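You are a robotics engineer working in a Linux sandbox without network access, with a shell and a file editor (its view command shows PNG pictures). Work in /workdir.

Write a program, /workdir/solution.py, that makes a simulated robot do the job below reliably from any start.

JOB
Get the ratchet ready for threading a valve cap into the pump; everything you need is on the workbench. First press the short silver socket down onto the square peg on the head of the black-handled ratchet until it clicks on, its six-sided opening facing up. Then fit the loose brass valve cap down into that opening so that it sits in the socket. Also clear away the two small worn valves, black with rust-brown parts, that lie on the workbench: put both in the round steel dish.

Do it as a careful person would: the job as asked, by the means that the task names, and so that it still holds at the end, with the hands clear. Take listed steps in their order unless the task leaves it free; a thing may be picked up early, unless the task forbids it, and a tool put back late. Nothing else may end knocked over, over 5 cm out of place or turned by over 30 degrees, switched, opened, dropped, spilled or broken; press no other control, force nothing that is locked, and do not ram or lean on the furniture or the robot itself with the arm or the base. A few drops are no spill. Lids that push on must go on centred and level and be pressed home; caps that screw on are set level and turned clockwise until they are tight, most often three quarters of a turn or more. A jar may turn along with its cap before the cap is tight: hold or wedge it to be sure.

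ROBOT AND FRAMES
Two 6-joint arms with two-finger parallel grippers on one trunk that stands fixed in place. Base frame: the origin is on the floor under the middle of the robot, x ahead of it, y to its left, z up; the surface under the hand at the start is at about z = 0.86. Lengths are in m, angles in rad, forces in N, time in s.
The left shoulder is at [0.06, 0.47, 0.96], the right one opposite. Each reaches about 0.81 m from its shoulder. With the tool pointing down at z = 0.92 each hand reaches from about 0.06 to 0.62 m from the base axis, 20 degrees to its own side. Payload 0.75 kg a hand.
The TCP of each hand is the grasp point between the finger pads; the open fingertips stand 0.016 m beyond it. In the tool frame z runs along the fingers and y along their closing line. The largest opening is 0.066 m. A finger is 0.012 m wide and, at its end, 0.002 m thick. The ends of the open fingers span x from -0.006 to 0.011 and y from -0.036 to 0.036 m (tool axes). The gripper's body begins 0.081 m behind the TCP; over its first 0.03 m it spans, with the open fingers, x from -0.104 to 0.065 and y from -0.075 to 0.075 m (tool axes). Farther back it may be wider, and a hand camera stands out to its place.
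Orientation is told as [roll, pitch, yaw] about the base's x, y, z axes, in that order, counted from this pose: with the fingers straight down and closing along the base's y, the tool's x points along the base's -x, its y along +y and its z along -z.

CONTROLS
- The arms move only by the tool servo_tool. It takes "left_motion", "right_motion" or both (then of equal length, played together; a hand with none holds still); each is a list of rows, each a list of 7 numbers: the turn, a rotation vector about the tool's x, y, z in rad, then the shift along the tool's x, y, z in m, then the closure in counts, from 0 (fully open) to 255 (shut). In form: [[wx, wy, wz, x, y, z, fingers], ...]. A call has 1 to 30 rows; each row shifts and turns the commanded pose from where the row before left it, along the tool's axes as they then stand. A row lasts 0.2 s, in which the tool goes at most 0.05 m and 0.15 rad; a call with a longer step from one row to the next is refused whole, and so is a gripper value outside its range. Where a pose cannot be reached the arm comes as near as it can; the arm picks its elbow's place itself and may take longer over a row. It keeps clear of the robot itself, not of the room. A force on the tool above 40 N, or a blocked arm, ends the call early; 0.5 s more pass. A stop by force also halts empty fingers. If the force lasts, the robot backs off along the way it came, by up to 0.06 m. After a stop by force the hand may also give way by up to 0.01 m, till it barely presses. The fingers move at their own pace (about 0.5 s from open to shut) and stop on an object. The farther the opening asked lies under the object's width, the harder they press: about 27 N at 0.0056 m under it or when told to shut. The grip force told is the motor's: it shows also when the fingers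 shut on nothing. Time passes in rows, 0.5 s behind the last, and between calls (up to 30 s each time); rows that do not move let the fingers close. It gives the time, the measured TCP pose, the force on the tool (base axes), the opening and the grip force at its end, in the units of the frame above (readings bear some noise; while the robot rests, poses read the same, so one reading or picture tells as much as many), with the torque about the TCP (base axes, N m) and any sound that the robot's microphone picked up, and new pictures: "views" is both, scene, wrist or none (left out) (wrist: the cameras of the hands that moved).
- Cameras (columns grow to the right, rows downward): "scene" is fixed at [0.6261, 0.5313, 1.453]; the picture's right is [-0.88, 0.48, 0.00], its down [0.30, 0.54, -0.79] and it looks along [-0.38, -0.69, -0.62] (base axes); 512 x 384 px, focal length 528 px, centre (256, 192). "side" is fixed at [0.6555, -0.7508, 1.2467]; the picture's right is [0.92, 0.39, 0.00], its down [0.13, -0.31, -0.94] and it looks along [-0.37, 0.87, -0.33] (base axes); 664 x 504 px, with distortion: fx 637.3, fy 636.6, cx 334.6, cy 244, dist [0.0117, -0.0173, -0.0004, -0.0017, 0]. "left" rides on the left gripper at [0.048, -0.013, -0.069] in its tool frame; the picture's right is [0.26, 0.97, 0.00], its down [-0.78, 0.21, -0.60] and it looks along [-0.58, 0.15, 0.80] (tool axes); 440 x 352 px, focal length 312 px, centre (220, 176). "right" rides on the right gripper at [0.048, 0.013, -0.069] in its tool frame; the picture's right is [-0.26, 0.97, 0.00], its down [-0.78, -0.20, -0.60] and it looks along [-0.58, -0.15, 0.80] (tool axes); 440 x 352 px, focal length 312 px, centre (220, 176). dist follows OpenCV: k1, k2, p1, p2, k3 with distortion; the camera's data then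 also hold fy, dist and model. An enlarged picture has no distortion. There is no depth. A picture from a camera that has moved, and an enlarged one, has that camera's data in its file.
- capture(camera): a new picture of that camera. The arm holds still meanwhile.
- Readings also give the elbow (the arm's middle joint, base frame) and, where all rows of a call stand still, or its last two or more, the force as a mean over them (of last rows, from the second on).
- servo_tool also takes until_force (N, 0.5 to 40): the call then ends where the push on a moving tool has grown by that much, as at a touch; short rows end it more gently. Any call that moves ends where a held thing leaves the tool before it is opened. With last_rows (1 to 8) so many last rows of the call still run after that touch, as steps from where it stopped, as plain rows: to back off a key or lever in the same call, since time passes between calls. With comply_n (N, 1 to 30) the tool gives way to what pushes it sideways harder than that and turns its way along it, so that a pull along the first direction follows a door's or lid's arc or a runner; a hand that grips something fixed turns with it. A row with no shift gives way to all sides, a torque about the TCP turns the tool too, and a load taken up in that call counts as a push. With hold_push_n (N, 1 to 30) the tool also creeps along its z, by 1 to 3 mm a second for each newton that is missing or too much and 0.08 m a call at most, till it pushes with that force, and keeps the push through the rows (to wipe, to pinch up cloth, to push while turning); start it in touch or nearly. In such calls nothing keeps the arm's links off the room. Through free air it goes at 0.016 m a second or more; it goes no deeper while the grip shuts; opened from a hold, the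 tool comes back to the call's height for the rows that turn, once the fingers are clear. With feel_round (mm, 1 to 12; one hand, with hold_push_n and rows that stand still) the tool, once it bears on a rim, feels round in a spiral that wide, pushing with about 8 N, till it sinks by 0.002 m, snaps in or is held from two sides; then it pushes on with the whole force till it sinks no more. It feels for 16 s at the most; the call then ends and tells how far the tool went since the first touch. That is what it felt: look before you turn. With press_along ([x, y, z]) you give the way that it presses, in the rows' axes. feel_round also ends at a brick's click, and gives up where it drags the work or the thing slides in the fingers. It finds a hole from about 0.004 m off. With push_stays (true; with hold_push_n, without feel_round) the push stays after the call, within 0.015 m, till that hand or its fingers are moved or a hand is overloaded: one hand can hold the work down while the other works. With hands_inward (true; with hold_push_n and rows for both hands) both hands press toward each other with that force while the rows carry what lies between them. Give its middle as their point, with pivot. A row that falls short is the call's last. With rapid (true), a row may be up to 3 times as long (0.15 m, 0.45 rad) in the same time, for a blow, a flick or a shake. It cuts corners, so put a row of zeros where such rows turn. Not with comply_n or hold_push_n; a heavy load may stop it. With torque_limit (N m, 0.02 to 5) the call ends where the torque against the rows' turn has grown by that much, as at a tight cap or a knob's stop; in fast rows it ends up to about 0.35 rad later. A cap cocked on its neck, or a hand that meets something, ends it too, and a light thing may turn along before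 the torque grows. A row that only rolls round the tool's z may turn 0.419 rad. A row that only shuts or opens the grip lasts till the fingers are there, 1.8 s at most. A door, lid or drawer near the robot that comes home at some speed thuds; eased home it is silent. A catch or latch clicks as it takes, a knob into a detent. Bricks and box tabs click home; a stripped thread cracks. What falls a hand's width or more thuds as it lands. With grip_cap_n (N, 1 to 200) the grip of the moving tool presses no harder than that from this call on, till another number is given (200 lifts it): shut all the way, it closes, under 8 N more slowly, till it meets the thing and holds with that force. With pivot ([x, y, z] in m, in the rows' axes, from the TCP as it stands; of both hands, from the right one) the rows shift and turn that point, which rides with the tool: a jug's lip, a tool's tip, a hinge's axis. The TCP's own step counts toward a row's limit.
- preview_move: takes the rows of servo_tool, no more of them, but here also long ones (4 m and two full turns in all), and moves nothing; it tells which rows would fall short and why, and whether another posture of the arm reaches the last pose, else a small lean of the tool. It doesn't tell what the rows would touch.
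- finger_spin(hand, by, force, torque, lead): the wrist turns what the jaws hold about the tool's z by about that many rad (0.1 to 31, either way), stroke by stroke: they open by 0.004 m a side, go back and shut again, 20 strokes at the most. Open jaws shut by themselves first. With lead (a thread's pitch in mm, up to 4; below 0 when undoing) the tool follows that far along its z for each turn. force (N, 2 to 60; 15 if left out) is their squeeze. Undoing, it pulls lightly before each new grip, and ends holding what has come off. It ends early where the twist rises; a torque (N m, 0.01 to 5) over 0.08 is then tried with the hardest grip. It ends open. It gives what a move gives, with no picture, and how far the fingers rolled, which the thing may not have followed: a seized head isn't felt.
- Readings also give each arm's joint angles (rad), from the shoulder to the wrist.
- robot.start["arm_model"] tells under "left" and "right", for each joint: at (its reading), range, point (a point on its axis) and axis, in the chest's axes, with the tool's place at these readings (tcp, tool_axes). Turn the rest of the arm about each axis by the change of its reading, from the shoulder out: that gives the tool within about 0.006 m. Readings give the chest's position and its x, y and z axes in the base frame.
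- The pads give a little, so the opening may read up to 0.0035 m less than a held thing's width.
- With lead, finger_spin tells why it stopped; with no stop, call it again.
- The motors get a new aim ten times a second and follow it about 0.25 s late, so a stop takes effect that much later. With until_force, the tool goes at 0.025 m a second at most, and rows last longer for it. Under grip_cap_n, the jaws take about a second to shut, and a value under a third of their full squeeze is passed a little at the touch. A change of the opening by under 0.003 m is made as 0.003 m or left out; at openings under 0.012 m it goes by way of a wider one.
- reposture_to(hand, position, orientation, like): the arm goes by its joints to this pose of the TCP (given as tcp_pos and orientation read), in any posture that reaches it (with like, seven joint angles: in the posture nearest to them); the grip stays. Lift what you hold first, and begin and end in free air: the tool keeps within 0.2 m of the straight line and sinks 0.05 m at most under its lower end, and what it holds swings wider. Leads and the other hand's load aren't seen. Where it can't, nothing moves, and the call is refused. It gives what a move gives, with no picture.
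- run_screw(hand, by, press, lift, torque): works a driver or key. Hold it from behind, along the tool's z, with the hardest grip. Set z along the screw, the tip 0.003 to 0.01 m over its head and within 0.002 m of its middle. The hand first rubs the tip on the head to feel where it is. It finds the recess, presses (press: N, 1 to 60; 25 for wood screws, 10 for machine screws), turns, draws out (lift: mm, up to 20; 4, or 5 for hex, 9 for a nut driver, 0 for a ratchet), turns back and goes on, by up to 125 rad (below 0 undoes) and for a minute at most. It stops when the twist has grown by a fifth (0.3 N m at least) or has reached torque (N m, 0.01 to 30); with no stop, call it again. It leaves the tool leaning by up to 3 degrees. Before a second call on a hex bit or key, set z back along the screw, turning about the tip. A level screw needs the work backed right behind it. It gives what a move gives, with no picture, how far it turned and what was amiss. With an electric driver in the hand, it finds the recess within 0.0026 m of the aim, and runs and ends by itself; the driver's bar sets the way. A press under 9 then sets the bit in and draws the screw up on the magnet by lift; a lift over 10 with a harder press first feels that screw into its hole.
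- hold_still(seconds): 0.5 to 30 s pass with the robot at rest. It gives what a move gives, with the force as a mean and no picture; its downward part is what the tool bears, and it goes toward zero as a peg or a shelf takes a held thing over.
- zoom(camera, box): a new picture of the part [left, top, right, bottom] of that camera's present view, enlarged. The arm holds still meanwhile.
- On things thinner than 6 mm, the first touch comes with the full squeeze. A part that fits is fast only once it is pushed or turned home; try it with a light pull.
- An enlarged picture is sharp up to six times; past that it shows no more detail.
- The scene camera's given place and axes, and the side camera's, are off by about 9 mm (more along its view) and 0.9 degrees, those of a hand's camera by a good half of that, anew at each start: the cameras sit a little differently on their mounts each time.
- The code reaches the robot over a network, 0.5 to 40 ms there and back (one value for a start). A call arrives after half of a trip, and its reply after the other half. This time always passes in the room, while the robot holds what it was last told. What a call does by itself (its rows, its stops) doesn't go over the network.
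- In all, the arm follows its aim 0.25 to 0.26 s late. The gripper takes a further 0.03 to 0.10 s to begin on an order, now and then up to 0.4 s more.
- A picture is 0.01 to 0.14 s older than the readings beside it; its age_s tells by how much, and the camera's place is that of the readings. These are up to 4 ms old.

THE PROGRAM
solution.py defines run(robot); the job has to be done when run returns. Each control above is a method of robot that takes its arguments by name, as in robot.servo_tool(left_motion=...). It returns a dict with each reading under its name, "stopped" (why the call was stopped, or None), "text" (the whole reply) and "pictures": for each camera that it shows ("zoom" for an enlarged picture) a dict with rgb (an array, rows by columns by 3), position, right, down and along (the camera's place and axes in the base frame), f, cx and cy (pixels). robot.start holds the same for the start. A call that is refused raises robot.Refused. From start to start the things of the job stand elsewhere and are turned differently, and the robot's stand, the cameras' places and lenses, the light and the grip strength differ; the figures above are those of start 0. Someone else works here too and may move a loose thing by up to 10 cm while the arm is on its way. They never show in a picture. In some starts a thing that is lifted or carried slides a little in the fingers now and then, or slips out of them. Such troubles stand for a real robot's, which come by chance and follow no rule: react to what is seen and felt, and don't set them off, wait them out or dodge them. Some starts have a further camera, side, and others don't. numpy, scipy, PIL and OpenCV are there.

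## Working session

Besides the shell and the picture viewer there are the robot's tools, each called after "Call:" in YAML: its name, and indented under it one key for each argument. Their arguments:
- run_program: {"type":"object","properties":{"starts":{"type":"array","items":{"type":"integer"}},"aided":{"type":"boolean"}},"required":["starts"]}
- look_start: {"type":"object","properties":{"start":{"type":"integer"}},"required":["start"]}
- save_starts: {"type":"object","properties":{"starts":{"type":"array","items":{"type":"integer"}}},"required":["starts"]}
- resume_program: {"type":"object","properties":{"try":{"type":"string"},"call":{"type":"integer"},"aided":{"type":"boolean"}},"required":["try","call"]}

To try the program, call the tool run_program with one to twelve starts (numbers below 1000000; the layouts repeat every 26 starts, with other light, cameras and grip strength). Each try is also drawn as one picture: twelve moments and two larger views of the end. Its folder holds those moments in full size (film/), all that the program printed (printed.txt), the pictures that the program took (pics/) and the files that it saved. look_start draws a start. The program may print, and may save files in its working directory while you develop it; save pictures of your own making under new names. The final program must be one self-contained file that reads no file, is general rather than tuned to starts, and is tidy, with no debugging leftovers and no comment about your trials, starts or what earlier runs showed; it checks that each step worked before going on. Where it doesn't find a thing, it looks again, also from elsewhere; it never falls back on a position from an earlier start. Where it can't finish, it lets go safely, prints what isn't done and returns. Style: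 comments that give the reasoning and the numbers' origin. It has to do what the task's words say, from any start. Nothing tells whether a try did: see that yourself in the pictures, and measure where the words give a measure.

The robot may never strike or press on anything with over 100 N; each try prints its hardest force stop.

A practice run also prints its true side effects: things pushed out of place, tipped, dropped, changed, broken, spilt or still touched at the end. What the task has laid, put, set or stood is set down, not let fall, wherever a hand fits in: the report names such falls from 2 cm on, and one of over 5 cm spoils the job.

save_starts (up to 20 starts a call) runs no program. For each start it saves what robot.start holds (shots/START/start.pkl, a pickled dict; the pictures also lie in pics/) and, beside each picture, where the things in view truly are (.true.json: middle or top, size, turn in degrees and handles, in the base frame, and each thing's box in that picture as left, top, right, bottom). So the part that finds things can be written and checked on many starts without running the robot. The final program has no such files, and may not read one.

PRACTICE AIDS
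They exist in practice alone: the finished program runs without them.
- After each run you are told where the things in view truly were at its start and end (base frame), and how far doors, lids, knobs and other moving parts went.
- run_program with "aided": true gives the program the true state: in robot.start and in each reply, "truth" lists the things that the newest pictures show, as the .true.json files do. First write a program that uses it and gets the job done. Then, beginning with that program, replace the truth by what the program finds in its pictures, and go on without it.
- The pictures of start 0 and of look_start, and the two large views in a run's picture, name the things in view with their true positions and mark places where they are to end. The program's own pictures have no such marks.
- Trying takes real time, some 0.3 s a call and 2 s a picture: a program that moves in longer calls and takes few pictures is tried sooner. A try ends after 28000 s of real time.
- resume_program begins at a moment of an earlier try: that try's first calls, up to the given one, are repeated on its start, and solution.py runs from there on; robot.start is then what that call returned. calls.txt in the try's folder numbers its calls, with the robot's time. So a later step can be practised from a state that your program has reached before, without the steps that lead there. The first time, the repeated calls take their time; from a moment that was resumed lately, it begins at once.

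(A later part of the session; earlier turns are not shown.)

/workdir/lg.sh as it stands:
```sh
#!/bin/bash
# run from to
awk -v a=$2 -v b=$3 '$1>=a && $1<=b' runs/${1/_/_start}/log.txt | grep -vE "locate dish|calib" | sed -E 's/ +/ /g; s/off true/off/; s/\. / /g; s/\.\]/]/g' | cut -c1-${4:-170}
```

```bash
cd /workdir && wc -l p*.py && cat p1_arm.py
```

```text
    67 p0_head.py
   251 p1_arm.py
   230 p2_plan.py
   230 p3_fit.py
   452 p4_see.py
   188 p5_bench.py
   439 p6_job.py
  1857 total
# ---------------------------------------------------------------- arms

class Arm:
    """One arm, moved so that its soft joints end where they are wanted.

    Each joint stops short of its command, by an amount that depends on the way it last moved (friction) and on
    its load. The commands therefore carry an offset for each joint; the offsets are learned as the arm works.
    """

    JOINTS = [0, 1, 3, 4, 5, 6]                         # the third of the seven readings is a fixed joint
    SIDE = np.array([1, 1, 1, 1, -1, 1.0])              # the way each joint makes a fine approach
    RUN_UP = np.array([5, 10, 12, 8, 22, 8]) * 1e-3     # a little more than each joint's slack
    LAG = np.array([3, 9, 8, 4, -7, 2]) * 1e-3          # the usual command less reading after a move toward SIDE
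    LAG_SPREAD = np.array([10, 12, 15, 30, 12, 35]) * 1e-3      # how far from that it is found to lie in free air
    WRIST_TO_TCP = 0.2
    REACH = 0.6                                         # of the wrist; upper arm and forearm make 0.606 together

    def __init__(self, robot, name):
        self.robot, self.name = robot, name
        self.mirror = -1 if name == "left" else 1       # the sense of the first and last joint
        model = robot.start["arm_model"][name]
        chest, axes = np.array(robot.start["chest position"]), np.array(robot.start["chest axes"])
        self.home = np.array(model["at"])[self.JOINTS]
        self.ranges = np.array(model["range"])[self.JOINTS]
        self.pivots = np.array(model["point"])[self.JOINTS] @ axes + chest
        self.hinges = np.array(model["axis"])[self.JOINTS] @ axes
        self.hinges /= np.linalg.norm(self.hinges, axis=1)[:, None]
        self.home_tcp = np.array(model["tcp"]) @ axes + chest
        self.home_axes = turn(turn_vector((np.array(model["tool_axes"]) @ axes).T))
        self.shoulder = self.pivots[1]
        self.lag = self.LAG
        self.closure = 0.0
        self.at_rest = True
        self.clicked = False                            # set when the microphone hears something snap home
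        self.bumps = []                                 # the poses at which it has met something
        self.read(robot.start)
        self.command = self.tcp, self.axes
        self.restart_path()

    def call(self, control, **arguments):
        """Use one of the robot's controls, with an ear to the microphone."""
        try:
            reply = control(**arguments)
        except self.robot.Refused as refusal:
            raise Setback(f"the robot refused a call ({refusal})") from refusal
        self.clicked |= "snap" in reply["text"]
        return reply

    def read(self, reply):
        self.force = np.array(reply[self.name + "_contact_force"])
        self.tcp = np.array(reply[self.name + "_tcp_pos"])
        roll, pitch, yaw = reply[self.name + "_orientation"]
        self.axes = turn([0, 0, yaw]) @ turn([0, pitch, 0]) @ turn([roll, 0, 0]) @ FINGERS_DOWN
        self.opening = reply[self.name + "_opening"]
        self.q = self.inverse(self.tcp, self.axes, np.array(reply[self.name + "_joint angles"])[self.JOINTS])

    def forward(self, q):
        """The TCP, the tool's axes and the Jacobian at these joint angles."""
        rotation, shift, hinges, pivots = np.eye(3), np.zeros(3), [], []
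        for hinge, pivot, angle in zip(self.hinges, self.pivots, q - self.home):
            hinges.append(rotation @ hinge)
            pivots.append(rotation @ pivot + shift)
            rotation = rotation @ turn(hinge * angle)
            shift = pivots[-1] - rotation @ pivot
        tcp, hinges = rotation @ self.home_tcp + shift, np.array(hinges)
        return tcp, rotation @ self.home_axes, np.vstack([np.cross(hinges, tcp - np.array(pivots)).T, hinges.T])

    def inverse(self, tcp, axes, q):
        """The joint angles for a pose, by damped Newton steps from q."""
        for _ in range(30):
            at, turned, jacobian = self.forward(q)
            error = np.r_[tcp - at, turn_vector(axes @ turned.T)]
            if np.abs(error).max() < 1e-6:
                break
            step = np.linalg.solve(jacobian.T @ jacobian + 1e-6 * np.eye(6), jacobian.T @ error)
            q = q + step * min(1, 0.3 / np.abs(step).max())
            q[2] = max(q[2], 0.3)       # the elbow is straight at 0.2; past that it would flip
        return q

    def stretch(self, tcp, axes):
        """How far the wrist is from the shoulder at this pose."""
        return np.linalg.norm(tcp - self.WRIST_TO_TCP * axes[:, 2] - self.shoulder)

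    def joints_toward(self, tcp, axes, q):
        """The joint angles for a pose near q. One that would straighten the arm is first drawn back, level."""
        arm = tcp - self.WRIST_TO_TCP * axes[:, 2] - self.shoulder
        excess = np.hypot(*arm[:2]) - np.sqrt(self.REACH ** 2 - arm[2] ** 2)
        return self.inverse(tcp - max(0.0, excess) * heading(bearing(arm)), axes, q)

    def posture(self, tcp, axes):
        """The elbow-up joint angles for a pose, or None if it is near a joint's end or a straight wrist."""
        if not 0.22 < self.stretch(tcp, axes) < self.REACH:
            return None
        out = bearing(tcp - self.WRIST_TO_TCP * axes[:, 2] - self.shoulder)
        roll = out - nearest(bearing(axes[:, 1]) - np.pi / 2, out, 2 * np.pi)
        q = self.inverse(tcp, axes, np.array([self.mirror * out, 0.3, 1.1, 0, 1.0, self.mirror * roll]))
        inside = np.all(q > self.ranges[:, 0] + 0.08) and np.all(q < self.ranges[:, 1] - 0.08)
        reached = np.linalg.norm(self.forward(q)[0] - tcp) < 1e-4
        return q if inside and reached and q[4] > 0.25 and abs(q[3]) < 1.6 else None

    def back_lag(self, q):
        """The offsets after a move against SIDE: friction reverses, and at the shoulder it grows with the reach."""
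        tcp, axes, _ = self.forward(q)
        reach = span(tcp - self.WRIST_TO_TCP * axes[:, 2], self.shoulder)
        return self.lag - self.SIDE * np.array([7, 8 + 70 * reach, 15, 7, 14, 7]) * 1e-3

    def restart_path(self):
        """Let the next path begin where the arm is, without whatever push it has on."""
        self.wanted = self.q
        ends = self.lag, self.back_lag(self.q)
        self.offset = np.clip(self.commanded_joints() - self.q, np.minimum(*ends), np.maximum(*ends))

    def commanded_joints(self):
        return self.inverse(*self.command, self.q)

    def play(self, aims):
        """Command these joint angles one after the other, as rows within the limits of a row and of a call."""
        rows, poses = [], []
        tcp, axes = self.command
        for aim in aims:
            to_tcp, to_axes, _ = self.forward(aim)
            shift, spin = to_tcp - tcp, turn_vector(axes.T @ to_axes)
            parts = 1 + int(max(np.linalg.norm(shift) / 0.048, np.linalg.norm(spin) / 0.145))
            for _ in range(parts):
                rows.append([*(spin / parts).tolist(), *(axes.T @ shift / parts).tolist(), self.closure])
                tcp, axes = tcp + shift / parts, axes @ turn(spin / parts)
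                poses.append((tcp, axes))
        for first in range(0, len(rows), 30):
            self.send(rows[first:first + 30])
            self.command = poses[first:first + 30][-1]

    def send(self, rows):
        reply = self.call(self.robot.servo_tool, **{self.name + "_motion": rows})
        self.read(reply)
        self.at_rest = False
        if reply["stopped"]:
            self.command = self.tcp, self.axes          # a stop makes the measured pose the commanded one
            self.restart_path()
            if "left the tool" in reply["stopped"]:
                raise Setback(reply["stopped"])
            self.bump(reply["stopped"])

    def bump(self, reason):
        """Give up a move that has met something. Keep the pose in mind, but not offsets that may have come from it."""
        self.bumps.append((self.tcp, self.axes))
        self.lag = self.LAG
        raise Setback(reason)

    def aims_along(self, postures):
        """The commands that take the joints through these postures; a joint that reverses takes up its slack first."""
        aims = []
        for q in postures:
            way = (q - self.wanted) * self.SIDE
            offset = np.where(way > 0.0007, self.lag, np.where(way < -0.0007, self.back_lag(q), self.offset))
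            if np.abs(offset - self.offset).max() > 0.004:
                aims.append(self.wanted + offset)
            self.wanted, self.offset = q, offset
            aims.append(q + offset)
        return aims

    def postures_along(self, poses):
        postures = [self.wanted]
        for tcp, axes in poses:
            postures.append(self.joints_toward(tcp, axes, postures[-1]))
        return postures[1:]

    def follow(self, poses):
        """Go through these closely spaced poses, to a millimetre or two."""
        self.play(self.aims_along(self.postures_along(poses)))

    def shift(self, vector, step=0.02):
        """Go straight by this vector from where the tool is, at one step a row."""
        self.restart_path()
        parts = int(np.ceil(np.linalg.norm(vector) / step))
        self.follow([(self.tcp + np.array(vector) * (k + 1) / parts, self.axes) for k in range(parts)])

    def route(self, tcp, axes, step, bow):
        """The poses on the way to this one, along a line whose middle is bowed out by the given vector.

        The tool turns on it as it would with all joints moving evenly, which keeps the wrist off its ends.
        """
        goal = self.posture(tcp, axes)
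        if goal is None:
            raise Setback("a pose is out of reach")
        parts = 1 + int(max(np.linalg.norm(tcp - self.tcp) / step, np.abs(goal - self.q).max() / 0.12))
        return [(self.tcp + part * (tcp - self.tcp) + np.sin(np.pi * part) * bow,
                 self.forward(self.q + part * (goal - self.q))[1])
                for part in np.arange(1, parts + 1) / parts]

    def travel(self, route, height):
        """Go up to the height, along the route but no lower than that, and down to its end."""
        if self.tcp[2] < height - 0.004:
            self.shift((height - self.tcp[2]) * UP)
        self.restart_path()
        self.follow([(np.r_[tcp[:2], max(tcp[2], height)], axes) for tcp, axes in route])
        if route[-1][0][2] < height - 0.002:
            self.shift(route[-1][0] - self.tcp)

    def place(self, tcp, axes, tolerance=0.001, tries=3):
        """Settle on a nearby pose: every joint comes up to it from its SIDE, where its lag is repeatable."""
        for _ in range(tries):
            q = self.joints_toward(tcp, axes, self.q)
            self.restart_path()
            back = self.aims_along([q - self.SIDE * self.RUN_UP])[-1]
            self.play([back, back, q + self.lag - self.SIDE * self.RUN_UP / 2, q + self.lag])
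            log('     PL', mm(self.tcp - tcp), mm(self.commanded_joints() - self.q - self.LAG).round())  #D
            if np.linalg.norm(self.tcp - self.forward(q)[0]) > 0.008:      # in free air it comes within 5 mm
                self.bump("something is in the hand's way")
            lag = np.clip(self.commanded_joints() - self.q, self.LAG - self.LAG_SPREAD, self.LAG + self.LAG_SPREAD)
            self.lag = self.lag + 0.7 * (lag - self.lag)
            if np.linalg.norm((self.tcp - tcp) * [1, 1, 0.5]) < tolerance:
                break
        self.wanted, self.offset = q, self.commanded_joints() - q      # a path from here reverses no joint needlessly

    def lower(self, tcp, axes, beyond=0.0, step=0.004):
        """Go straight down to the pose and so far beyond it, unless the tool is held back; tell whether it was."""
        start = self.forward(self.wanted)[0][2] - tcp[2]
        for height in np.linspace(start, -beyond, 2 + int(max(0.0, start + beyond) / step))[1:]:
            self.follow([(tcp + (height + part * step) * UP, axes) for part in (0.4, 0)])
            if self.tcp[2] - tcp[2] > height + 0.003:       # in free air it keeps within 2 mm
                return True
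        return False

    def press(self, most):
        """Push straight down, a few newtons more each time, until it snaps, gives by 12 mm or the force is reached.

        Each joint is commanded on by the torque that a downward force puts on it, so the push has no sideways part.
        """
        lowest = self.tcp[2] - 0.012
        for _ in range(11):
            if self.clicked or self.force[2] > most or self.tcp[2] < lowest:
                break
            self.play([self.commanded_joints() - 0.015 * self.forward(self.q)[2][2]])
            log('    press', mm(self.tcp), self.force, self.clicked)  #D

    def twist(self, angle):
        """Turn the tool about the vertical through the fingers' hold, keeping whatever push the arm has on."""
        step = np.linalg.solve(self.forward(self.q)[2], np.r_[np.cross(UP, -self.axes @ HOLD), UP])
        self.play([self.commanded_joints() + step * angle * part / 3 for part in (1, 2, 3)])
        log('    twist', mm(self.tcp), self.force, self.clicked)  #D

    def ease(self):
        """Take off whatever push the arm has on."""
        self.restart_path()
        self.follow([(self.tcp, self.axes)])

    def fingers(self, opening):
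        self.closure = float(np.clip(255 * (1 - opening / FULL_OPENING), 0, 255))
        self.send([[0, 0, 0, 0, 0, 0, self.closure]])
```

```bash
cd /workdir && cat p6_job.py
```

```text
# ---------------------------------------------------------------- handling parts

class Handler(Bench):
    """Takes parts up and sets them down."""

    SPOTS = np.array([[x, y, BENCH] for x in np.arange(0.31, 0.48, 0.02) for y in np.arange(-0.32, 0.33, 0.02)])

    def grasps(self, part):
        """The ways to take a part, the best first: a cap by its flats, and a lying part across or else end to end."""
        if 0.7 < part.tilt < 2.4:
            yaws = bearing(part.axis) + np.arange(4) * np.pi / 2
        else:
            yaws = part.yaw + np.arange(6) * np.pi / 3 if part.kind == "cap" else YAWS
        choices = product(self.hands, yaws, LEANS[LEANS > -0.2] if part.tilt < 0.7 else LEANS)
        ways = (self.taking(hand, part, hand_axes(yaw, lean)) for hand, yaw, lean in choices)
        return sorted(filter(None, ways), key=lambda way: way.cost)

    def taking(self, hand, part, axes):
        """The way to take a part with these tool axes, or None; it should be in sight as the hand comes down."""
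        tcp, breadth, others = part.hold(axes) - axes @ HOLD, part.breadth(axes), self.things(part)
        way, start = way_at(hand, tcp, axes, breadth + APPROACH, others), tcp + run_in(axes)
        if not way or hand.posture(start, axes) is None:
            return None
        blind = 30 * self.hidden(part.foot, start, axes) + 4 * self.hidden(part.foot, tcp, axes)
        endwise = 10 * (breadth != KINDS[part.kind].width)
        return replace(way, cost=way.cost + crowding(start, axes, breadth + APPROACH, others) + blind + endwise)

    def standing_up(self, part):
        """The cost of taking a part, if it lies, with a lean so steep that the opposite lean will stand it up."""
        if part.kind == "valve" or not 0.7 < part.tilt < 2.4:
            return 0.0
        steep = hand_axes(bearing(part.axis), LEANS[0]), hand_axes(bearing(part.axis) + np.pi, LEANS[-1])
        way = cheapest(self.taking(hand, part, axes) for hand, axes in product(self.hands, steep))
        return way.cost if way else 30.0

    def fetch(self, find, goals, but=(), leans=(-1, 1)):
        """Take up the part that find gives, in a way that can bring it to one of its goals; return the hand.

        If there is no good way, because the part has fallen over or is too far off, it is first set down anew.
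        """
        for detours in range(4):
            part = find()
            ways, direct, tried = self.grasps(part), None, set()
            for way in ways:
                # The goals come in several yaws, so that of the ways with one hand and lean only the best counts.
                lean = round(lean_of(way.axes), 2)
                beaten = direct and way.cost > direct.cost
                if leans[0] < lean < leans[1] and (way.hand, lean) not in tried and not beaten:
                    tried.add((way.hand, lean))
                    end = delivery(way.hand, part.seen_from(way.tcp, way.axes), goals(part), self.things(part, *but))
                    direct = cheapest([direct, end and replace(way, cost=way.cost + end.cost)])
            best = cheapest([direct, *(self.detour(part, ways, hand, detours) for hand in self.hands)])
            log('fetch', brief(part), 'direct', way_text(direct), 'best', way_text(best))  #D
            if not best:
                raise Setback(f"the {part.kind} is out of reach")
            self.grasp(best, part)
            if best is direct:
                return best.hand
            self.set_aside(best.hand, detours)
        raise Setback("a part cannot be brought into a good place")

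    def detour(self, part, ways, hand, earlier):
        """The best of the ways for this hand to take a part that is then to be set aside, with the cost of both.

        With each earlier detour another one costs more, above all one that would leave the part lying once again.
        """
        def cost(way):
            ends = (part.turned(hand_axes(0, lean) @ way.axes.T) for lean in LEANS)
            return way.cost + (1 + earlier) * min(map(unrest, ends))

        way = min((way for way in ways if way.hand is hand), key=cost, default=None)
        end = way and self.refuge(hand, part.seen_from(way.tcp, way.axes), part.foot, self.things(part), earlier)
        return end and replace(way, cost=way.cost + end.cost + 6 + 10 * earlier)

    def grasp(self, way, part):
        """Come down along the fingers, looking and correcting on the way; shut; lift; see how the part is held."""
        hand, tcp, axes, kind = way.hand, way.tcp, way.axes, part.kind
        back, breadth = run_in(axes), part.breadth(axes)

        def aim(radius):
            nonlocal part, tcp, axes
            seen = confirmed(hand.sight(part, radius))
            if kind == "cap" or part.tilt > 0.7:
                axes = turn(turn_vector(seen.axes @ part.axes.T)[2] * UP) @ axes
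            before, part, tcp = tcp, seen, seen.hold(axes) - axes @ HOLD
            return np.linalg.norm(tcp - before)

        self.park(but=hand)
        hand.fingers(breadth + APPROACH)
        self.move(hand, tcp + back, axes)
        if aim(0.025) > 0.01:
            hand.follow([(tcp + back, axes)])
            aim(0.01)
        hand.follow([(tcp + share * back, axes) for share in (1, 0.7, 0.4, 0.1)])
        hand.place(tcp, axes, 0.0015, 2)
        if not self.hidden(part.foot, tcp, axes) and aim(0.006) > 0.0015:
            hand.place(tcp, axes, 0.0015, 2)
        hand.fingers(0)
        log('  opening', hand.opening)  #D
        if not -0.006 < hand.opening - breadth < 0.005:       # ribs and corners make a few millimetres
            hand.fingers(breadth + APPROACH)
            raise Setback(f"the fingers did not close on the {kind}")
        hand.load = part
        if kind == "socket":
            self.socket = None
        if kind == "cap":
            self.cap = None
        hand.shift(0.012 * UP, 0.004)
        hand.measure_load()

    def set_down(self, way):
        """From above the goal, lower what the hand holds until it rests, and let go."""
        hand = way.hand
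        hand.shift(way.tcp + HEIGHT_DOUBT * UP - hand.tcp, 0.012)
        hand.lower(way.tcp, way.axes, HEIGHT_DOUBT)
        log('  set down', mm(hand.tcp - way.tcp))  #D
        if hand.tcp[2] > way.tcp[2] + 0.02:     # from here it would be a fall
            hand.bump(f"something is in the way of setting the {hand.held.kind} down")
        hand.release()

    def refuge(self, hand, held, start, others, earlier):
        """The best way to put a held part on a free spot: upright if the wrist allows, and in reach of its goal."""
        gaps = np.min([thing.extent(self.SPOTS)[0] for thing in others], axis=0)
        free = [not self.in_dish(Thing("spot", spot)) for spot in self.SPOTS] & (gaps > 0.03)
        ranges = {other: np.hypot(*(self.SPOTS - other.shoulder)[:, :2].T) for other in self.hands}
        costs = ((0.06 - gaps).clip(0) / 0.015) ** 2 + (np.hypot(*(self.SPOTS - start)[:, :2].T) / 0.3) ** 2
        target = (self.dish if held.kind == "valve" else self.ratchet).foot
        finishers = [other for other in self.hands if span(other.shoulder, target) < 0.6] or self.hands
        goals = []
        for lean in LEANS:
            part = held.turned(hand_axes(0, lean))
            # Standing a part up takes a steep lean, for which it has to be well within the arm's reach.
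            takers, reach = (finishers, 0.54) if part.tilt < 0.7 or part.kind == "valve" else ([hand], 0.42)
            excess = np.min([ranges[taker] for taker in takers], axis=0) - reach
            total = (1 + earlier) * unrest(part) + costs + (excess.clip(0) / 0.03) ** 2
            spots = np.flatnonzero(free & (ranges[hand] < 0.57 + hand.WRIST_TO_TCP * abs(np.sin(lean))))
            goals += [(total[spot], part.turned(turn(yaw * UP)).resting(self.SPOTS[spot]))
                      for spot in spots[np.argsort(total[spots])[:40:2]] for yaw in YAWS[::2]]
        return delivery(hand, held, goals, others, self.standing_up)

    def set_aside(self, hand, earlier=0):
        way = self.refuge(hand, hand.held, hand.tcp, self.things(), earlier)
        if not way:
            raise Setback("there is no room to set a part down")
        log('aside', way_text(way), brief(way.goal))  #D
        self.move(hand, way.tcp + 0.02 * UP, way.axes)
        hand.measure_load()
        goal = hand.load.resting(np.r_[way.goal.middle[:2], BENCH])
        self.set_down(Way(hand, *carrying(hand.held, goal), 0.0))
        self.leads.append(Thing(goal.kind, np.r_[goal.middle[:2], BENCH], score=1.1))

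    def let_go(self):
        """After a setback, set down whatever a hand still holds."""
        for hand in self.hands:
            for tries_left in (2, 1, 0):
                try:
                    if hand.held:
                        hand.fingers(0)
                    if not hand.held or hand.opening < 0.004:
                        hand.held = None
                    elif hand.held.kind == "socket" and hand.clicked:       # it is fast on the ratchet
                        hand.release()
                    elif tries_left:
                        self.set_aside(hand)
                    else:
                        hand.lower(hand.tcp - (hand.load.hull()[:, 2].min() - BENCH) * UP, hand.axes, HEIGHT_DOUBT)
                        hand.release()
                except Setback as setback:
                    print(f"While letting go: {setback}.")

    def line_up(self, hand, target, pose):
        """Bring what the hand holds to a few millimetres over the peg or the socket; return that as it is seen there.

        pose gives the TCP and axes for a height over the target. The load hides much of what is straight under it,
        so the target is measured from aside: first from afar, then from close by on either side. The error in the
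        camera's turn misplaces it opposite ways in those two, so their mean is taken, and trimmed from above.
        """
        shape = HALF_HIDDEN[target.kind]
        top = KINDS["socket"].height if target.kind == "socket" else PEG_TOP - PEG_LENGTH / 2

        def vantage(offsets, radius):
            """Of these offsets (aside, back, up), a small one from which much of the target shows: score and pose."""
            outlook, choices = hand.outlook(), []
            for aside, back, height in offsets:
                tcp, axes = pose(target, height)
                across = heading(bearing(axes[:, 1]))
                tcp = tcp + aside * across + back * np.cross(UP, across)
                ring = target.at(top) + (0.013 + radius / 2) * heading(YAWS)
                shown = outlook.shows(outlook.pixels((ring - tcp) @ axes)).mean()
                if hand.posture(tcp, axes) is not None:
                    choices.append((shown - 6 * np.linalg.norm([aside, back, height]), tcp, axes))
            return max(choices, key=lambda choice: choice[0], default=None)

        def hop(tcp, axes):     # the target's height is in doubt, and a knock from the side could tip the ratchet
            hand.travel(hand.route(tcp, axes, 0.015, 0.0), tcp[2] + HEIGHT_DOUBT)

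        def sight(offsets, radius, go):
            choice = vantage(offsets, radius)
            if not choice:
                return None
            log('    vantage', mm(choice[1] - pose(target, 0)[0]), round(choice[0], 2))  #D
            go(*choice[1:])
            hand.measure_load()
            seen = hand.sight(target, radius, radius > 0.02, shape)
            NOW['sightings'].append(seen)  #D
            return seen if seen.score > SURE[seen.kind] else None

        NOW['sightings'] = []  #D
        backs, lost = np.arange(-0.04, 0.031, 0.005), Setback(f"the {target.kind} is not where it was")
        target = (sight(product([0.045, 0.06, 0.075], backs, [0.025]), 0.03, partial(self.move, hand))
                  or sight(product([-0.045, -0.06, -0.075], backs, [0.025]), 0.03, partial(self.move, hand)))
        if not target:
            raise lost
        sides = [sight(product(side * np.arange(0.02, 0.046, 0.005), backs, [0.012]), 0.01, hop) for side in (1, -1)]
        left, right = (seen or target for seen in sides)
        halfway = turn(turn_vector(right.axes @ left.axes.T) / 2)
        target = replace(left, foot=(left.foot + right.foot) / 2).turned(halfway)
        NOW['sightings'].append(target)  #D
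        hop(*pose(target, 0.012))
        hand.measure_load()
        if not hand.held.score:
            raise Setback(f"the {hand.held.kind} cannot be made out between the fingers")
        view = hand.close_up(target, 0.003)
        seen = search(view, shape, [target], 0.006, TRIM, view.axes[2])
        show('trim', view, seen, target, shape)  #D
        if seen.score > SURE[seen.kind]:
            target = seen
        elif not sides[-1]:
            raise lost
        hand.place(*pose(target, 0.005))
        return target


# ---------------------------------------------------------------- the job

class Job(Handler):
    ATTEMPTS = 10

    def __init__(self, robot):
        super().__init__(robot)
        self.keys = []      # the flats to try as lying over a side of the socket's square hole, as angles from its x
        self.valves_taken = 0

    def persist(self, task):
        """Work at a task, with a fresh look round after each setback; tell whether it is done."""
        for attempt in range(self.ATTEMPTS):
            try:
                if attempt or not self.surveys:
                    self.survey()
                task()
                return True
            except Setback as setback:
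                print(f"Looking again: {setback}.")
                log('SETBACK', setback)  #D
                self.let_go()
        return False

    def prepare_ratchet(self):
        for _ in range(6):
            stage = self.examine_ratchet()
            if stage == "bare" or not any(hand.clicked for hand in self.hands):
                self.mount_socket()
            elif stage != "cap in":
                self.seat_cap()
            else:
                return
        raise Setback("the ratchet is still not ready")

    def clear_valves(self):
        for _ in range(4):
            self.examine_dish()
            if min(len(self.stored), self.valves_taken) >= 2:       # a reflection in the dish must not pass for one
                return
            self.store_valve()
        raise Setback("the valves are still not both in the dish")

    def find_socket(self):
        """The socket, with its key read if it stands: only two of its six flats line up with its square hole."""
        socket, view = (self.socket, None) if self.socket else self.find("socket")
        eyes, votes = ([view.eye], engraving_votes(view, socket)) if view else ([], np.zeros(6))
        while socket.tilt < 0.7 and votes.max() < 8 and len(eyes) < 3:
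            hand = self.inspect(socket.foot, eyes)
            socket = confirmed(hand.sight(socket, 0.03))
            eyes.append(hand.view.eye)
            votes += engraving_votes(hand.view, socket)
        log('  votes', votes.round(1))  #D
        ranking = (np.argsort(-np.maximum(votes[:3], votes[3:])) + 0.5) * np.pi / 3
        self.keys = ranking[[0, 0, 0] if votes.max() > 3 else [0, 1, 2, 0]]
        self.socket = self.socket and socket
        return socket

    def mount_socket(self):
        """Take the socket, from the bench or from where it sits loose on the peg, and press it on until it clicks."""
        self.peg = self.peg or Thing("peg", self.ratchet.foot)

        def goals(socket, rank=0):
            yaws = np.arange(4) * np.pi / 2 - self.keys[rank] if socket.tilt < 0.7 else []
            return [(0, Thing("socket", self.peg.at(PEG_TOP), self.peg.axes @ turn(yaw * UP))) for yaw in yaws]

        # The hand leans a further 20 degrees for the fitting, which the wrist allows only from a modest lean.
        hand = self.fetch(self.find_socket, goals, [self.ratchet], leans=(0.14, 0.42))
        for rank in range(len(self.keys)):
            way = delivery(hand, hand.held, goals(hand.load, rank), self.things(self.ratchet))
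            if not way or not -0.05 < lean_of(way.axes) < 0.55:
                raise Setback("the socket has turned too far in the fingers")
            log('thread', rank, way_text(way))  #D
            hand.clicked = False
            if self.thread_socket(hand, self.keys[rank], way.goal.yaw):
                self.press_socket(hand)
                return
            hand.ease()
            hand.shift((self.peg.at(PEG_TOP + 0.01)[2] - hand.load.foot[2]) * UP, 0.003)
            hand.measure_load()
        raise Setback("the socket does not go onto the peg")

    def thread_socket(self, hand, key, yaw):
        """Work the socket's hole onto the peg; tell whether it has gone in.

        The fit is too close to be aimed at. So the socket is tilted toward the robot and slid outward along the
        peg's diagonal, until the peg's near corner catches in the hole's, which centres it; then it is righted.
        """
        tilt, stroke = 0.35, 0.0055
        outward = nearest(self.peg.yaw + np.pi / 4, bearing(self.peg.foot - hand.shoulder), np.pi / 2)

        def pose(peg, height, along=-stroke, share=1.0):
            diagonal = nearest(np.pi / 4, outward - peg.yaw, np.pi / 2)
            tilted = turn(-share * tilt * heading(diagonal + np.pi / 2))
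            keyed = turn(nearest(-key, yaw - peg.yaw, np.pi / 2) * UP)
            foot = peg.at(PEG_TOP) + height * UP + along * heading(peg.yaw + diagonal)
            return carrying(hand.held, Thing("socket", foot, peg.axes @ tilted @ keyed))

        self.peg = peg = self.line_up(hand, self.peg, pose)
        self.ratchet = replace(self.ratchet, foot=np.r_[peg.foot[:2], BENCH])
        trace('hover', hand, peg, PEG_TOP, outward)  #D
        # The socket touches 1 mm down. It should slide with hardly any push, or it would drag the ratchet along.
        if hand.lower(*pose(peg, -0.002), step=0.0018):
            peg = replace(peg, foot=peg.foot + (hand.load.foot[2] + 0.001 - peg.at(PEG_TOP)[2]) * UP)
            log('     early touch')  #D
        trace('touch', hand, peg, PEG_TOP, outward)  #D
        for part in np.arange(-3, 5).reshape(2, 4) / 4:
            hand.follow([pose(peg, -0.002, along) for along in stroke * part])
        trace('slid', hand, peg, PEG_TOP, outward)  #D
        for part in np.arange(11, -1, -1).reshape(4, 3) / 12:
            hand.follow([pose(peg, -0.008 + 0.004 * share, stroke, share) for share in part])
        hand.measure_load()
        trace('righted', hand, peg, PEG_TOP, outward)  #D
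        # The righting aims 8 mm down, at the catch. On top of the peg, the socket may seem up to 4 mm down.
        return hand.clicked or hand.load.foot[2] < peg.at(PEG_TOP - 0.0045)[2]

    def press_socket(self, hand):
        """Press the threaded socket until it clicks. The catch takes about 15 N.

        A sideways push, or a clockwise twist against the ratchet's pawl, makes the socket bind on the peg. Twisting it
        the free way under the push loosens it, and so does letting go: each further try begins with a new hold.
        """
        self.socket = replace(hand.load, foot=np.r_[hand.load.foot[:2], self.peg.at(SEAT)[2]])
        for again, most in enumerate((22, 28, 28, 28)):
            if again:
                hand.shift(self.socket.hold(hand.axes) + 0.002 * UP - hand.axes @ HOLD - hand.tcp, 0.005)
                hand.fingers(0)
                hand.load = self.socket
            hand.press(most)
            for _ in range(3):
                if not hand.clicked:
                    hand.twist(0.06)
            hand.release()
            if hand.clicked:
                return

    def seat_cap(self):
        """Take the cap, from the bench or from where it has caught on the socket, and lower it into the socket."""
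        rim = KINDS["socket"].height

        def goals(cap):
            yaws = np.arange(6) * np.pi / 3 if cap.tilt < 0.7 else []
            return [(0, Thing("cap", self.socket.at(rim), self.socket.axes @ turn(yaw * UP))) for yaw in yaws]

        def pose(socket, height):
            axes = socket.axes @ turn(nearest(0, way.goal.yaw - socket.yaw, np.pi / 3) * UP)
            return carrying(hand.held, Thing("cap", socket.at(rim) + height * UP, axes))

        hand = self.fetch(lambda: self.cap or self.find("cap")[0], goals, [self.ratchet, self.socket])
        for _ in range(3):
            way = delivery(hand, hand.held, goals(hand.load), self.things(self.ratchet, self.socket))
            if not way or not -0.2 < lean_of(way.axes) < 0.85:
                raise Setback("the cap has turned too far in the fingers")
            log('seat', way_text(way))  #D
            self.socket = self.line_up(hand, self.socket, pose)
            trace('hover', hand, self.socket, rim, 0)  #D
            hand.lower(*pose(self.socket, -SOCKET_DEPTH), 0.002)
            trace('down', hand, self.socket, rim, 0)  #D
            # The cap's shoulder would catch on the rim at 7 mm; past 10 mm it is in.
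            if hand.load.foot[2] < self.socket.at(rim - 0.01)[2]:
                self.cap = hand.load
                hand.release()
                return
            hand.ease()
            hand.shift(0.018 * UP, 0.004)
            hand.measure_load()
        raise Setback("the cap does not go into the socket")

    def store_valve(self):
        """Carry a valve over the dish, measure the dish anew with the hand that holds it, and set it down there."""
        def goals(valve):
            # Spots 25 mm from the middle leave room for the fingers, both toward the wall and toward the other valve.
            spots = np.r_[self.dish.foot[:2], BENCH + DISH_FLOOR] + 0.025 * heading(np.arange(6) * np.pi / 3)
            spots = [spot for spot in spots if all(span(spot, other.foot) > 0.02 for other in self.stored)]
            return [(sum((0.02 / span(spot, other.foot)) ** 2 * 10 for other in self.stored),
                     valve.turned(turn(yaw * UP)).resting(spot)) for spot in spots for yaw in YAWS[::2]]

        def hover():
            way = delivery(hand, hand.held, goals(hand.load), self.things())
            if not way:
                raise Setback("the dish is out of reach")
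            log('store', way_text(way), brief(way.goal))  #D
            self.move(hand, way.tcp + (DISH_HEIGHT - DISH_FLOOR) * UP, way.axes)    # the valve is level with the rim
            return way

        hand = self.fetch(lambda: self.find("valve")[0], goals)
        self.valves_taken += 1
        hover()
        error = (confirmed(locate(hand.look(), self.dish, 0.025, shape=DISH_CLOSE)).foot - self.dish.foot) * [1, 1, 0]
        self.dish, *self.stored = (thing.moved(np.eye(3), error) for thing in (self.dish, *self.stored))
        self.set_down(hover())


def run(robot):
    job = Job(robot)
    ready = job.persist(job.prepare_ratchet)
    cleared = job.persist(job.clear_valves)
    ready = ready and job.persist(job.prepare_ratchet)      # the hands have worked close by: see that all still holds
    job.persist(job.park)
    if not ready:
        print("Not done: " + ("the cap is not in the socket." if any(hand.clicked for hand in job.hands)
                              else "the socket is not on the ratchet, and so the cap is not in it."))
    if not cleared:
        print(f"Not done: only {len(job.stored)} of the two valves seen in the dish.")
    if ready and cleared:
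        print("Done: the socket has clicked on, the cap sits in it, and both valves are in the dish.")
```

```bash
cd /workdir && cat p5_bench.py && cat p0_head.py && ./lg.sh 065_169 90 170 200
```

```text
# ---------------------------------------------------------------- looking round the bench

class Bench:
    """What is known of the things on the bench, and the moves and looks that keep it up to date."""

    # Posts (x, y to the hand's own side, inward yaw) from which the two hands together see the whole bench.
    # A hand waits at the last one, out of the other's way.
    POSTS = [(0.32, 0.20, 1.4), (0.27, 0.12, 0.0), (0.27, 0.29, 0.0)]
    EYE = np.array([0.048, 0.0, -0.069])    # the camera's place in the tool frame
    GAZE = np.array([-0.05, 0.0, 0.095])    # a spot in the tool frame that shows between the open fingers, 0.19 m away

    def __init__(self, robot):
        self.hands = [Hand(robot, "left"), Hand(robot, "right")]
        self.ratchet = self.dish = self.washer = None
        self.peg = self.socket = self.cap = None    # the bare peg, the socket on it and the cap on that, if seen so
        self.stored = []                            # the valves in the dish
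        self.leads = []                             # what may be loose parts
        self.looks = []                             # where leads have been looked at, and from where
        self.surveys = 0

    def things(self, *but):
        known = [self.ratchet, self.dish, self.washer, self.socket, self.cap, *self.stored,
                 *(lead for lead in self.leads if lead.score > 0.3)]
        return [thing for thing in known if thing and thing not in but]

    def move(self, hand, tcp, axes):
        """Go to a pose. A load is carried low, and round what is tall: if it slips out, it does not fall far."""
        outline = np.vstack([hand_points(hand.opening), *([hand.held.hull()] if hand.held else [])])
        margin, step = (0.01, 0.025) if hand.held else (0.025, 0.04)
        edge = min(0.28, hand.tcp[0], tcp[0]) - 0.001       # nothing is carried out over the bench's edge
        choices = []
        for bow in (0, 0.06, -0.06):
            route = hand.route(tcp, axes, step, bow * heading(bearing(tcp - hand.tcp) + np.pi / 2))
            points = np.vstack([outline @ turned.T + at * [1, 1, 0] for at, turned in route])
            tops = np.full(len(points), BENCH + PEG_TOP)        # clears any loose part, seen or not
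            for thing in self.things(self.washer):
                aside, top = thing.extent(points)
                tops[aside < margin + 0.01] = tops[aside < margin + 0.01].clip(top + 0.005)
            height = (tops - points[:, 2]).max() + margin
            scrape = max(0.0, 0.015 - self.washer.extent(points)[0].min()) if self.washer else 0.0
            if not bow or all(at[0] > edge and hand.stretch(np.r_[at[:2], height], turned) < 0.572
                              for at, turned in route):
                cost = bool(hand.held) * max(height, hand.tcp[2], tcp[2]) + 0.1 * abs(bow) + 3 * scrape
                choices.append((cost, route, height))
        log('   move', [mm(c[0] - BENCH) for c in choices]) if hand.held else None  #D
        hand.travel(*min(choices, key=lambda choice: choice[0])[1:])

    def post(self, hand, x, y, yaw):
        tcp = np.array([x, -hand.mirror * y, BENCH + 0.27])
        if np.linalg.norm(hand.tcp - tcp) > 0.015:
            self.move(hand, tcp, hand_axes(hand.mirror * yaw, -0.1))
        if hand.closure:
            hand.fingers(FULL_OPENING)

    def park(self, but=None):
        for hand in self.hands:
            if hand is not but:
                self.post(hand, *self.POSTS[-1])

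    def survey(self):
        """Look over the whole bench, each time from somewhat different places."""
        nudge = 0.035 * min(self.surveys, 1) * heading(2.4 * self.surveys)
        self.surveys += 1
        charts = []
        for hand in self.hands:
            self.park(but=hand)
            shots = []
            for post in self.POSTS:
                self.post(hand, *(post + nudge))
                shots.append((hand.picture(), hand.tcp, hand.axes))
            hand.calibrate([picture for picture, _, _ in shots])
            charts += [Chart(hand.view_of(*shot)) for shot in shots]
        fixtures, self.leads = [], []
        for chart in charts:
            found = [thing for thing in chart.ratchets() + chart.dishes() if thing.score > SURE[thing.kind]]
            fixtures += found + [thing for thing in [locate_washer(chart.view)] if thing.score > SURE["washer"]]
            self.leads += chart.parts(found)
        # The washer stays where it is, and a close look tells the ratchet's place better than a survey does.
        fixtures += filter(None, [self.washer, self.ratchet])
        self.ratchet, self.washer = (likeliest(t for t in fixtures if t.kind == kind) for kind in ("ratchet", "washer"))
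        self.dish = likeliest(t for t in fixtures if t.kind == "dish") or self.dish
        log('survey', *[brief(t) for t in [self.ratchet, self.dish, self.washer] + sorted(self.leads, key=lambda t: -t.score)[:8] if t])  #D

    def hidden(self, place, tcp, axes):
        """Whether a known thing stands between a place and the camera of a hand at this pose."""
        sight = np.linspace(place + 0.005 * UP, tcp + axes @ self.EYE, 24)
        screens = (thing.extent(sight) for thing in self.things() if span(thing.foot, place) > 0.03)
        return any(np.any((aside < 0.01) & (sight[:, 2] < top + 0.01)) for aside, top in screens)

    def inspect(self, place, earlier=(), distance=1.0, leans=(-0.1, 0.1, 0.3)):
        """Bring a hand's camera close to a place, with nothing in the way and on another side than the earlier eyes."""
        def cost(way):
            side = bearing(way.tcp + way.axes @ self.EYE - place)
            turns = [nearest(side - bearing(eye - place), 0, 2 * np.pi) for eye in earlier[-2:]]
            sameness = sum((max(0.0, 2.1 - abs(angle)) / 0.35) ** 2 for angle in turns)
            flatness = 8 * (lean_of(way.axes) > max(leans) + 0.01)
            return way.cost + sameness + flatness + 30 * self.hidden(place, way.tcp, way.axes)

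        # Leaning by 0.5, a hand sees farther and stays well back from the place, but its view is too flat to be good.
        poses = [hand_axes(yaw, lean) for yaw in YAWS for lean in (*leans, 0.5)]
        ways = (way_at(hand, place + 0.02 * UP - distance * axes @ self.GAZE, axes, FULL_OPENING, self.things())
                for hand, axes in product(self.hands, poses))
        way = min(filter(None, ways), key=cost, default=None)
        if not way:
            raise Setback("a place cannot be looked at from close by")
        log('inspect', mm(place), way_text(way))  #D
        self.park(but=way.hand)
        self.move(way.hand, way.tcp, way.axes)
        if way.hand.closure:
            way.hand.fingers(FULL_OPENING)
        return way.hand

    def notice(self, view, place):
        """Put what a close look shows at the place instead of the older leads there; farther out it counts for less."""
        seen = Chart(view).parts([thing for thing in (self.ratchet, self.dish) if thing])
        fresh = [lead if span(lead.foot, place) < 0.06 else replace(lead, score=lead.score / 2) for lead in seen]
        self.leads = [lead for lead in self.leads if span(lead.foot, place) > 0.03] + fresh
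        log('  notice', *[brief(t) for t in fresh])  #D
        return fresh

    def in_dish(self, thing):
        return self.dish is not None and span(thing.foot, self.dish.foot) < DISH_RADIUS - 0.005

    def is_loose(self, thing):
        on_ratchet = self.ratchet and thing.kind != "valve" and self.ratchet.extent(thing.middle[None])[0][0] < 0.004
        return not on_ratchet and not self.in_dish(thing)

    def find(self, kind):
        """Look closely at the leads, the likeliest first and twice at the most, until one proves to be a loose part."""
        first = len(self.looks)

        def eyes_on(lead, since=0):
            return [eye for place, eye in self.looks[since:] if span(place, lead.foot) < 0.04]

        def promise(lead):      # from afar, a cap on its side and a valve can be taken for each other
            alike = {lead.kind, kind} == {"cap", "valve"}
            return lead.score * (1.0 if lead.kind == kind else 0.1 * alike)

        for _ in range(6):
            leads = [lead for lead in filter(self.is_loose, self.leads)
                     if promise(lead) and len(eyes_on(lead, first)) < 2]
            if not leads:
                break
            place = (lead := max(leads, key=promise)).foot
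            hand = self.inspect(place, eyes_on(lead))
            view = hand.look()
            self.looks.append((place, view.eye))
            near = likeliest(lead for lead in self.notice(view, place)
                             if lead.kind == kind and self.is_loose(lead) and span(lead.foot, place) < 0.06)
            if not near:
                continue
            part = identify(hand.close_up(near, 0.015), kind, near.foot)
            show('identify', view, part, near)  #D
            part = hand.sight(part, 0.003, any_yaw=True)
            if part.score > SURE[kind] and self.is_loose(part):
                self.leads = [lead for lead in self.leads
                              if span(lead.foot, part.middle) > (0.035 if lead.kind == kind else 0.02)]
                return part, hand.view
        raise Setback(f"no loose {kind} is to be seen")

    def examine_ratchet(self):
        """See what is on the ratchet's head. Anything but what was left there has to be seen from two sides."""
        if not self.ratchet:
            raise Setback("the ratchet is not to be seen")
        eyes, stages = [], [stage_of(self.socket, self.cap)]
        while len(eyes) < 4:
            hand = self.inspect(self.ratchet.foot + 0.015 * UP, eyes)
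            peg, socket, cap = read_head(hand, self.ratchet.foot)
            eyes.append(hand.view.eye)
            if peg or socket:
                stages.append(stage_of(socket, cap))
                if stages[-1] in stages[:-1]:
                    self.ratchet = replace(self.ratchet, foot=np.r_[(peg or socket).foot[:2], BENCH], score=1.0)
                    self.peg, self.socket, self.cap = peg, socket, cap
                    return stages[-1]
        self.ratchet = replace(self.ratchet, score=0.0)
        raise Setback("the head of the ratchet cannot be made out")

    def examine_dish(self):
        """Measure the dish and count the valves in it."""
        if not self.dish:
            raise Setback("the dish is not to be seen")
        view = self.inspect(self.dish.foot, distance=1.8, leans=(-0.1, 0.05)).look()    # steeply, past its wall
        self.dish = confirmed(locate(view, Thing("dish", np.r_[self.dish.foot[:2], BENCH]), 0.06))
        self.stored = valves_in(view, self.dish)
        log('  stored', *[brief(t) for t in self.stored])  #D


"""Press the socket onto the ratchet, seat the valve cap in it, put the two worn valves in the dish.

Lengths are in m and angles in rad; places are in the base frame unless a name says otherwise.
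"""
from dataclasses import dataclass, field, replace
from functools import cached_property, lru_cache, partial
from itertools import product

import cv2
import numpy as np

UP = np.array([0.0, 0.0, 1.0])
# From the job sheet:
BENCH = 0.86                                # the height of the bench top
FINGERS_DOWN = np.diag([-1.0, 1.0, -1.0])   # the tool's axes at orientation [0, 0, 0]
FULL_OPENING = 0.066
FINGERTIP = 0.016                           # the fingertips' place along the tool's z
HOLD = np.array([0.0, 0.0, 0.010])          # the middle of the fingers' hold, in the tool frame


class Setback(Exception):
    """A step did not come off; the job looks again and goes on from what it sees."""


def turn(vector):
    """The rotation matrix of a rotation vector."""
    return cv2.Rodrigues(np.asarray(vector, float))[0]


def turn_vector(matrix):
    """The rotation vector of a rotation matrix."""
    sine = np.array([matrix[2, 1] - matrix[1, 2], matrix[0, 2] - matrix[2, 0], matrix[1, 0] - matrix[0, 1]]) / 2
    size, cosine = np.linalg.norm(sine), (np.trace(matrix) - 1) / 2
    if cosine < -0.99:          # near a half turn the sine no longer gives the axis
        return cv2.Rodrigues(matrix)[0].ravel()
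    return sine * np.arctan2(size, cosine) / max(size, 1e-12)


def hand_axes(yaw, lean):
    """Tool axes with the camera looking toward yaw and the fingers leaning that way from the vertical."""
    return turn([0, 0, yaw]) @ turn([0, -lean, 0]) @ FINGERS_DOWN


def heading(yaw):
    """The level unit vector of a yaw, or those of several."""
    return np.stack([np.cos(yaw), np.sin(yaw), np.zeros_like(yaw)], -1)


def bearing(vector):
    """The yaw of a vector."""
    return np.arctan2(vector[1], vector[0])


def nearest(angle, reference, period):
    """Of the angles that equal this one up to the period, the one nearest to the reference."""
    return reference + (angle - reference + period / 2) % period - period / 2


def angle_between(a, b):
    return float(np.arccos(np.clip(a @ b, -1, 1)))


def span(a, b):
    """The distance between two places, seen from above."""
    return float(np.hypot(a[0] - b[0], a[1] - b[1]))


 92 #27 load socket(339,-31,44 t22 y-28 s0.74) d [-0.3 -0.4 0.2] | off [-1 -8 5] tilt 20
 92 #28 locate peg(362,-16,7 t4 y2 s0.64) d [ 4.7 -5.8 5 ] | off [ 0 -8 7] tilt None
 92 #29 locate peg(362,-16,8 t4 y5 s0.65) d [-0.2 0.2 0.2] | off [-0 -9 8] tilt None
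 96 #30 load socket(357,-10,47 t22 y-27 s0.77) d [ 0.1 0.2 -0.5] | off [-1 -8 5] tilt 20
 96 #31 trim peg(360,-14,6 t4 y4 s0.69) d [ 0.2 -0.1 0.3] | off [-1 -7 6] tilt None
 98 PL [-0.3 0.7 -3.8] [ -1 -4 -10 5 10 -7]
 99 PL [-0.2 -0.9 0.1] [-3 -6 -1 5 1 -4]
 99 hover -5.0 -0.2 5.3 | true -7 -1 6 tilt 20 yaw 0 ERR peg (6.8 0.1 2.2) (4.1 0.3 1.0) (-0.3 1.4 -2.8) (1.9 0.9 -0.9) final (1.7 0.8 -1.2)
 103 touch -5.7 -1.2 -0.4 | true -7 -2 0 tilt 20 yaw 0
 106 slid 2.8 0.6 -2.4 | true 0 -0 -1 tilt 19 yaw 2
 111 #32 load socket(364,-14,29 t5 y-27 s0.63) d [-1 0.8 -0.4] | off [ 4 -5 1] tilt 4
 111 righted 3.3 3.5 -9.6 | true -0 -1 -4 tilt 4 yaw 0
 112 press [360.2 -13.2 916.8] [-11.5 19.9 -2.9] False
 113 press [360.2 -13.2 916.6] [-1.2 6.1 5.4] False
 114 press [360.4 -12.8 915.1] [-1.7 5.4 8 ] False
 114 press [360.1 -12.4 915.2] [ 2.9 -1 16.9] False
 115 press [360.2 -12.3 912.8] [-2.4 5.5 15 ] False
 116 press [360.1 -12.4 911.3] [-0.2 1.1 16.8] False
 117 press [359.8 -12.1 908.9] [ 5.5 -7 20.3] False
 117 press [357.9 -10.7 899 ] [ 2.1 -6.1 20.5] False
 118 twist [357.5 -10.6 899.2] [-3.3 7.4 14.4] False
 120 twist [357.4 -10.6 899.2] [-3.8 8.5 15.3] False
 121 twist [356.5 -10.6 899.2] [-1.3 2.5 18 ] False
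 126 press [362.8 -13.4 921.6] [-7.8 12.7 2.4] False
 126 press [363.2 -13.5 921.4] [-6.8 15.3 5.1] False
 127 press [363.2 -13.5 921.3] [ 2 -1.7 13.8] False
 128 press [363.2 -13.3 920.2] [-5.6 11.3 11 ] False
 129 press [362.7 -13.3 917.4] [ 8.6 -14.7 20.9] False
 129 press [362.6 -13.3 917.1] [ 5.6 -9.9 22 ] False
 130 press [362.3 -12.9 916 ] [-5.7 8.7 19.1] False
 131 press [362.3 -12.8 915.9] [-1.7 3 23.6] False
 132 press [362.3 -12.8 915.8] [ 0.7 -1.8 27.8] False
 133 SETBACK stopped in row 1 (left hand): the force on the tool passed its limit at 40 N (the readings are from after the stop); the commanded pose is now the measured one
 133 aside [left yaw -30 lean 15 cost 0.8] socket(470,220,0 t1 y-18 s0.63)
 133 move [110.8, 116.8]
 140 #33 load? socket(473,219,26 t15 y-24 s0.50) d [ 2.7 -0.2 3.5] | off [ 2 -2 0] tilt 16
 140 #34 load? socket(473,219,26 t15 y-24 s0.45) d [ 2.7 -0.2 3.5] | off [ 2 -3 0] tilt 16
 140 #35 load socket(472,219,25 t15 y-30 s0.61) d [1.9 0.3 2.2] | off [ 2 -3 0] tilt 16
 149 set down [ 0.7 -1.2 -0.2]
```

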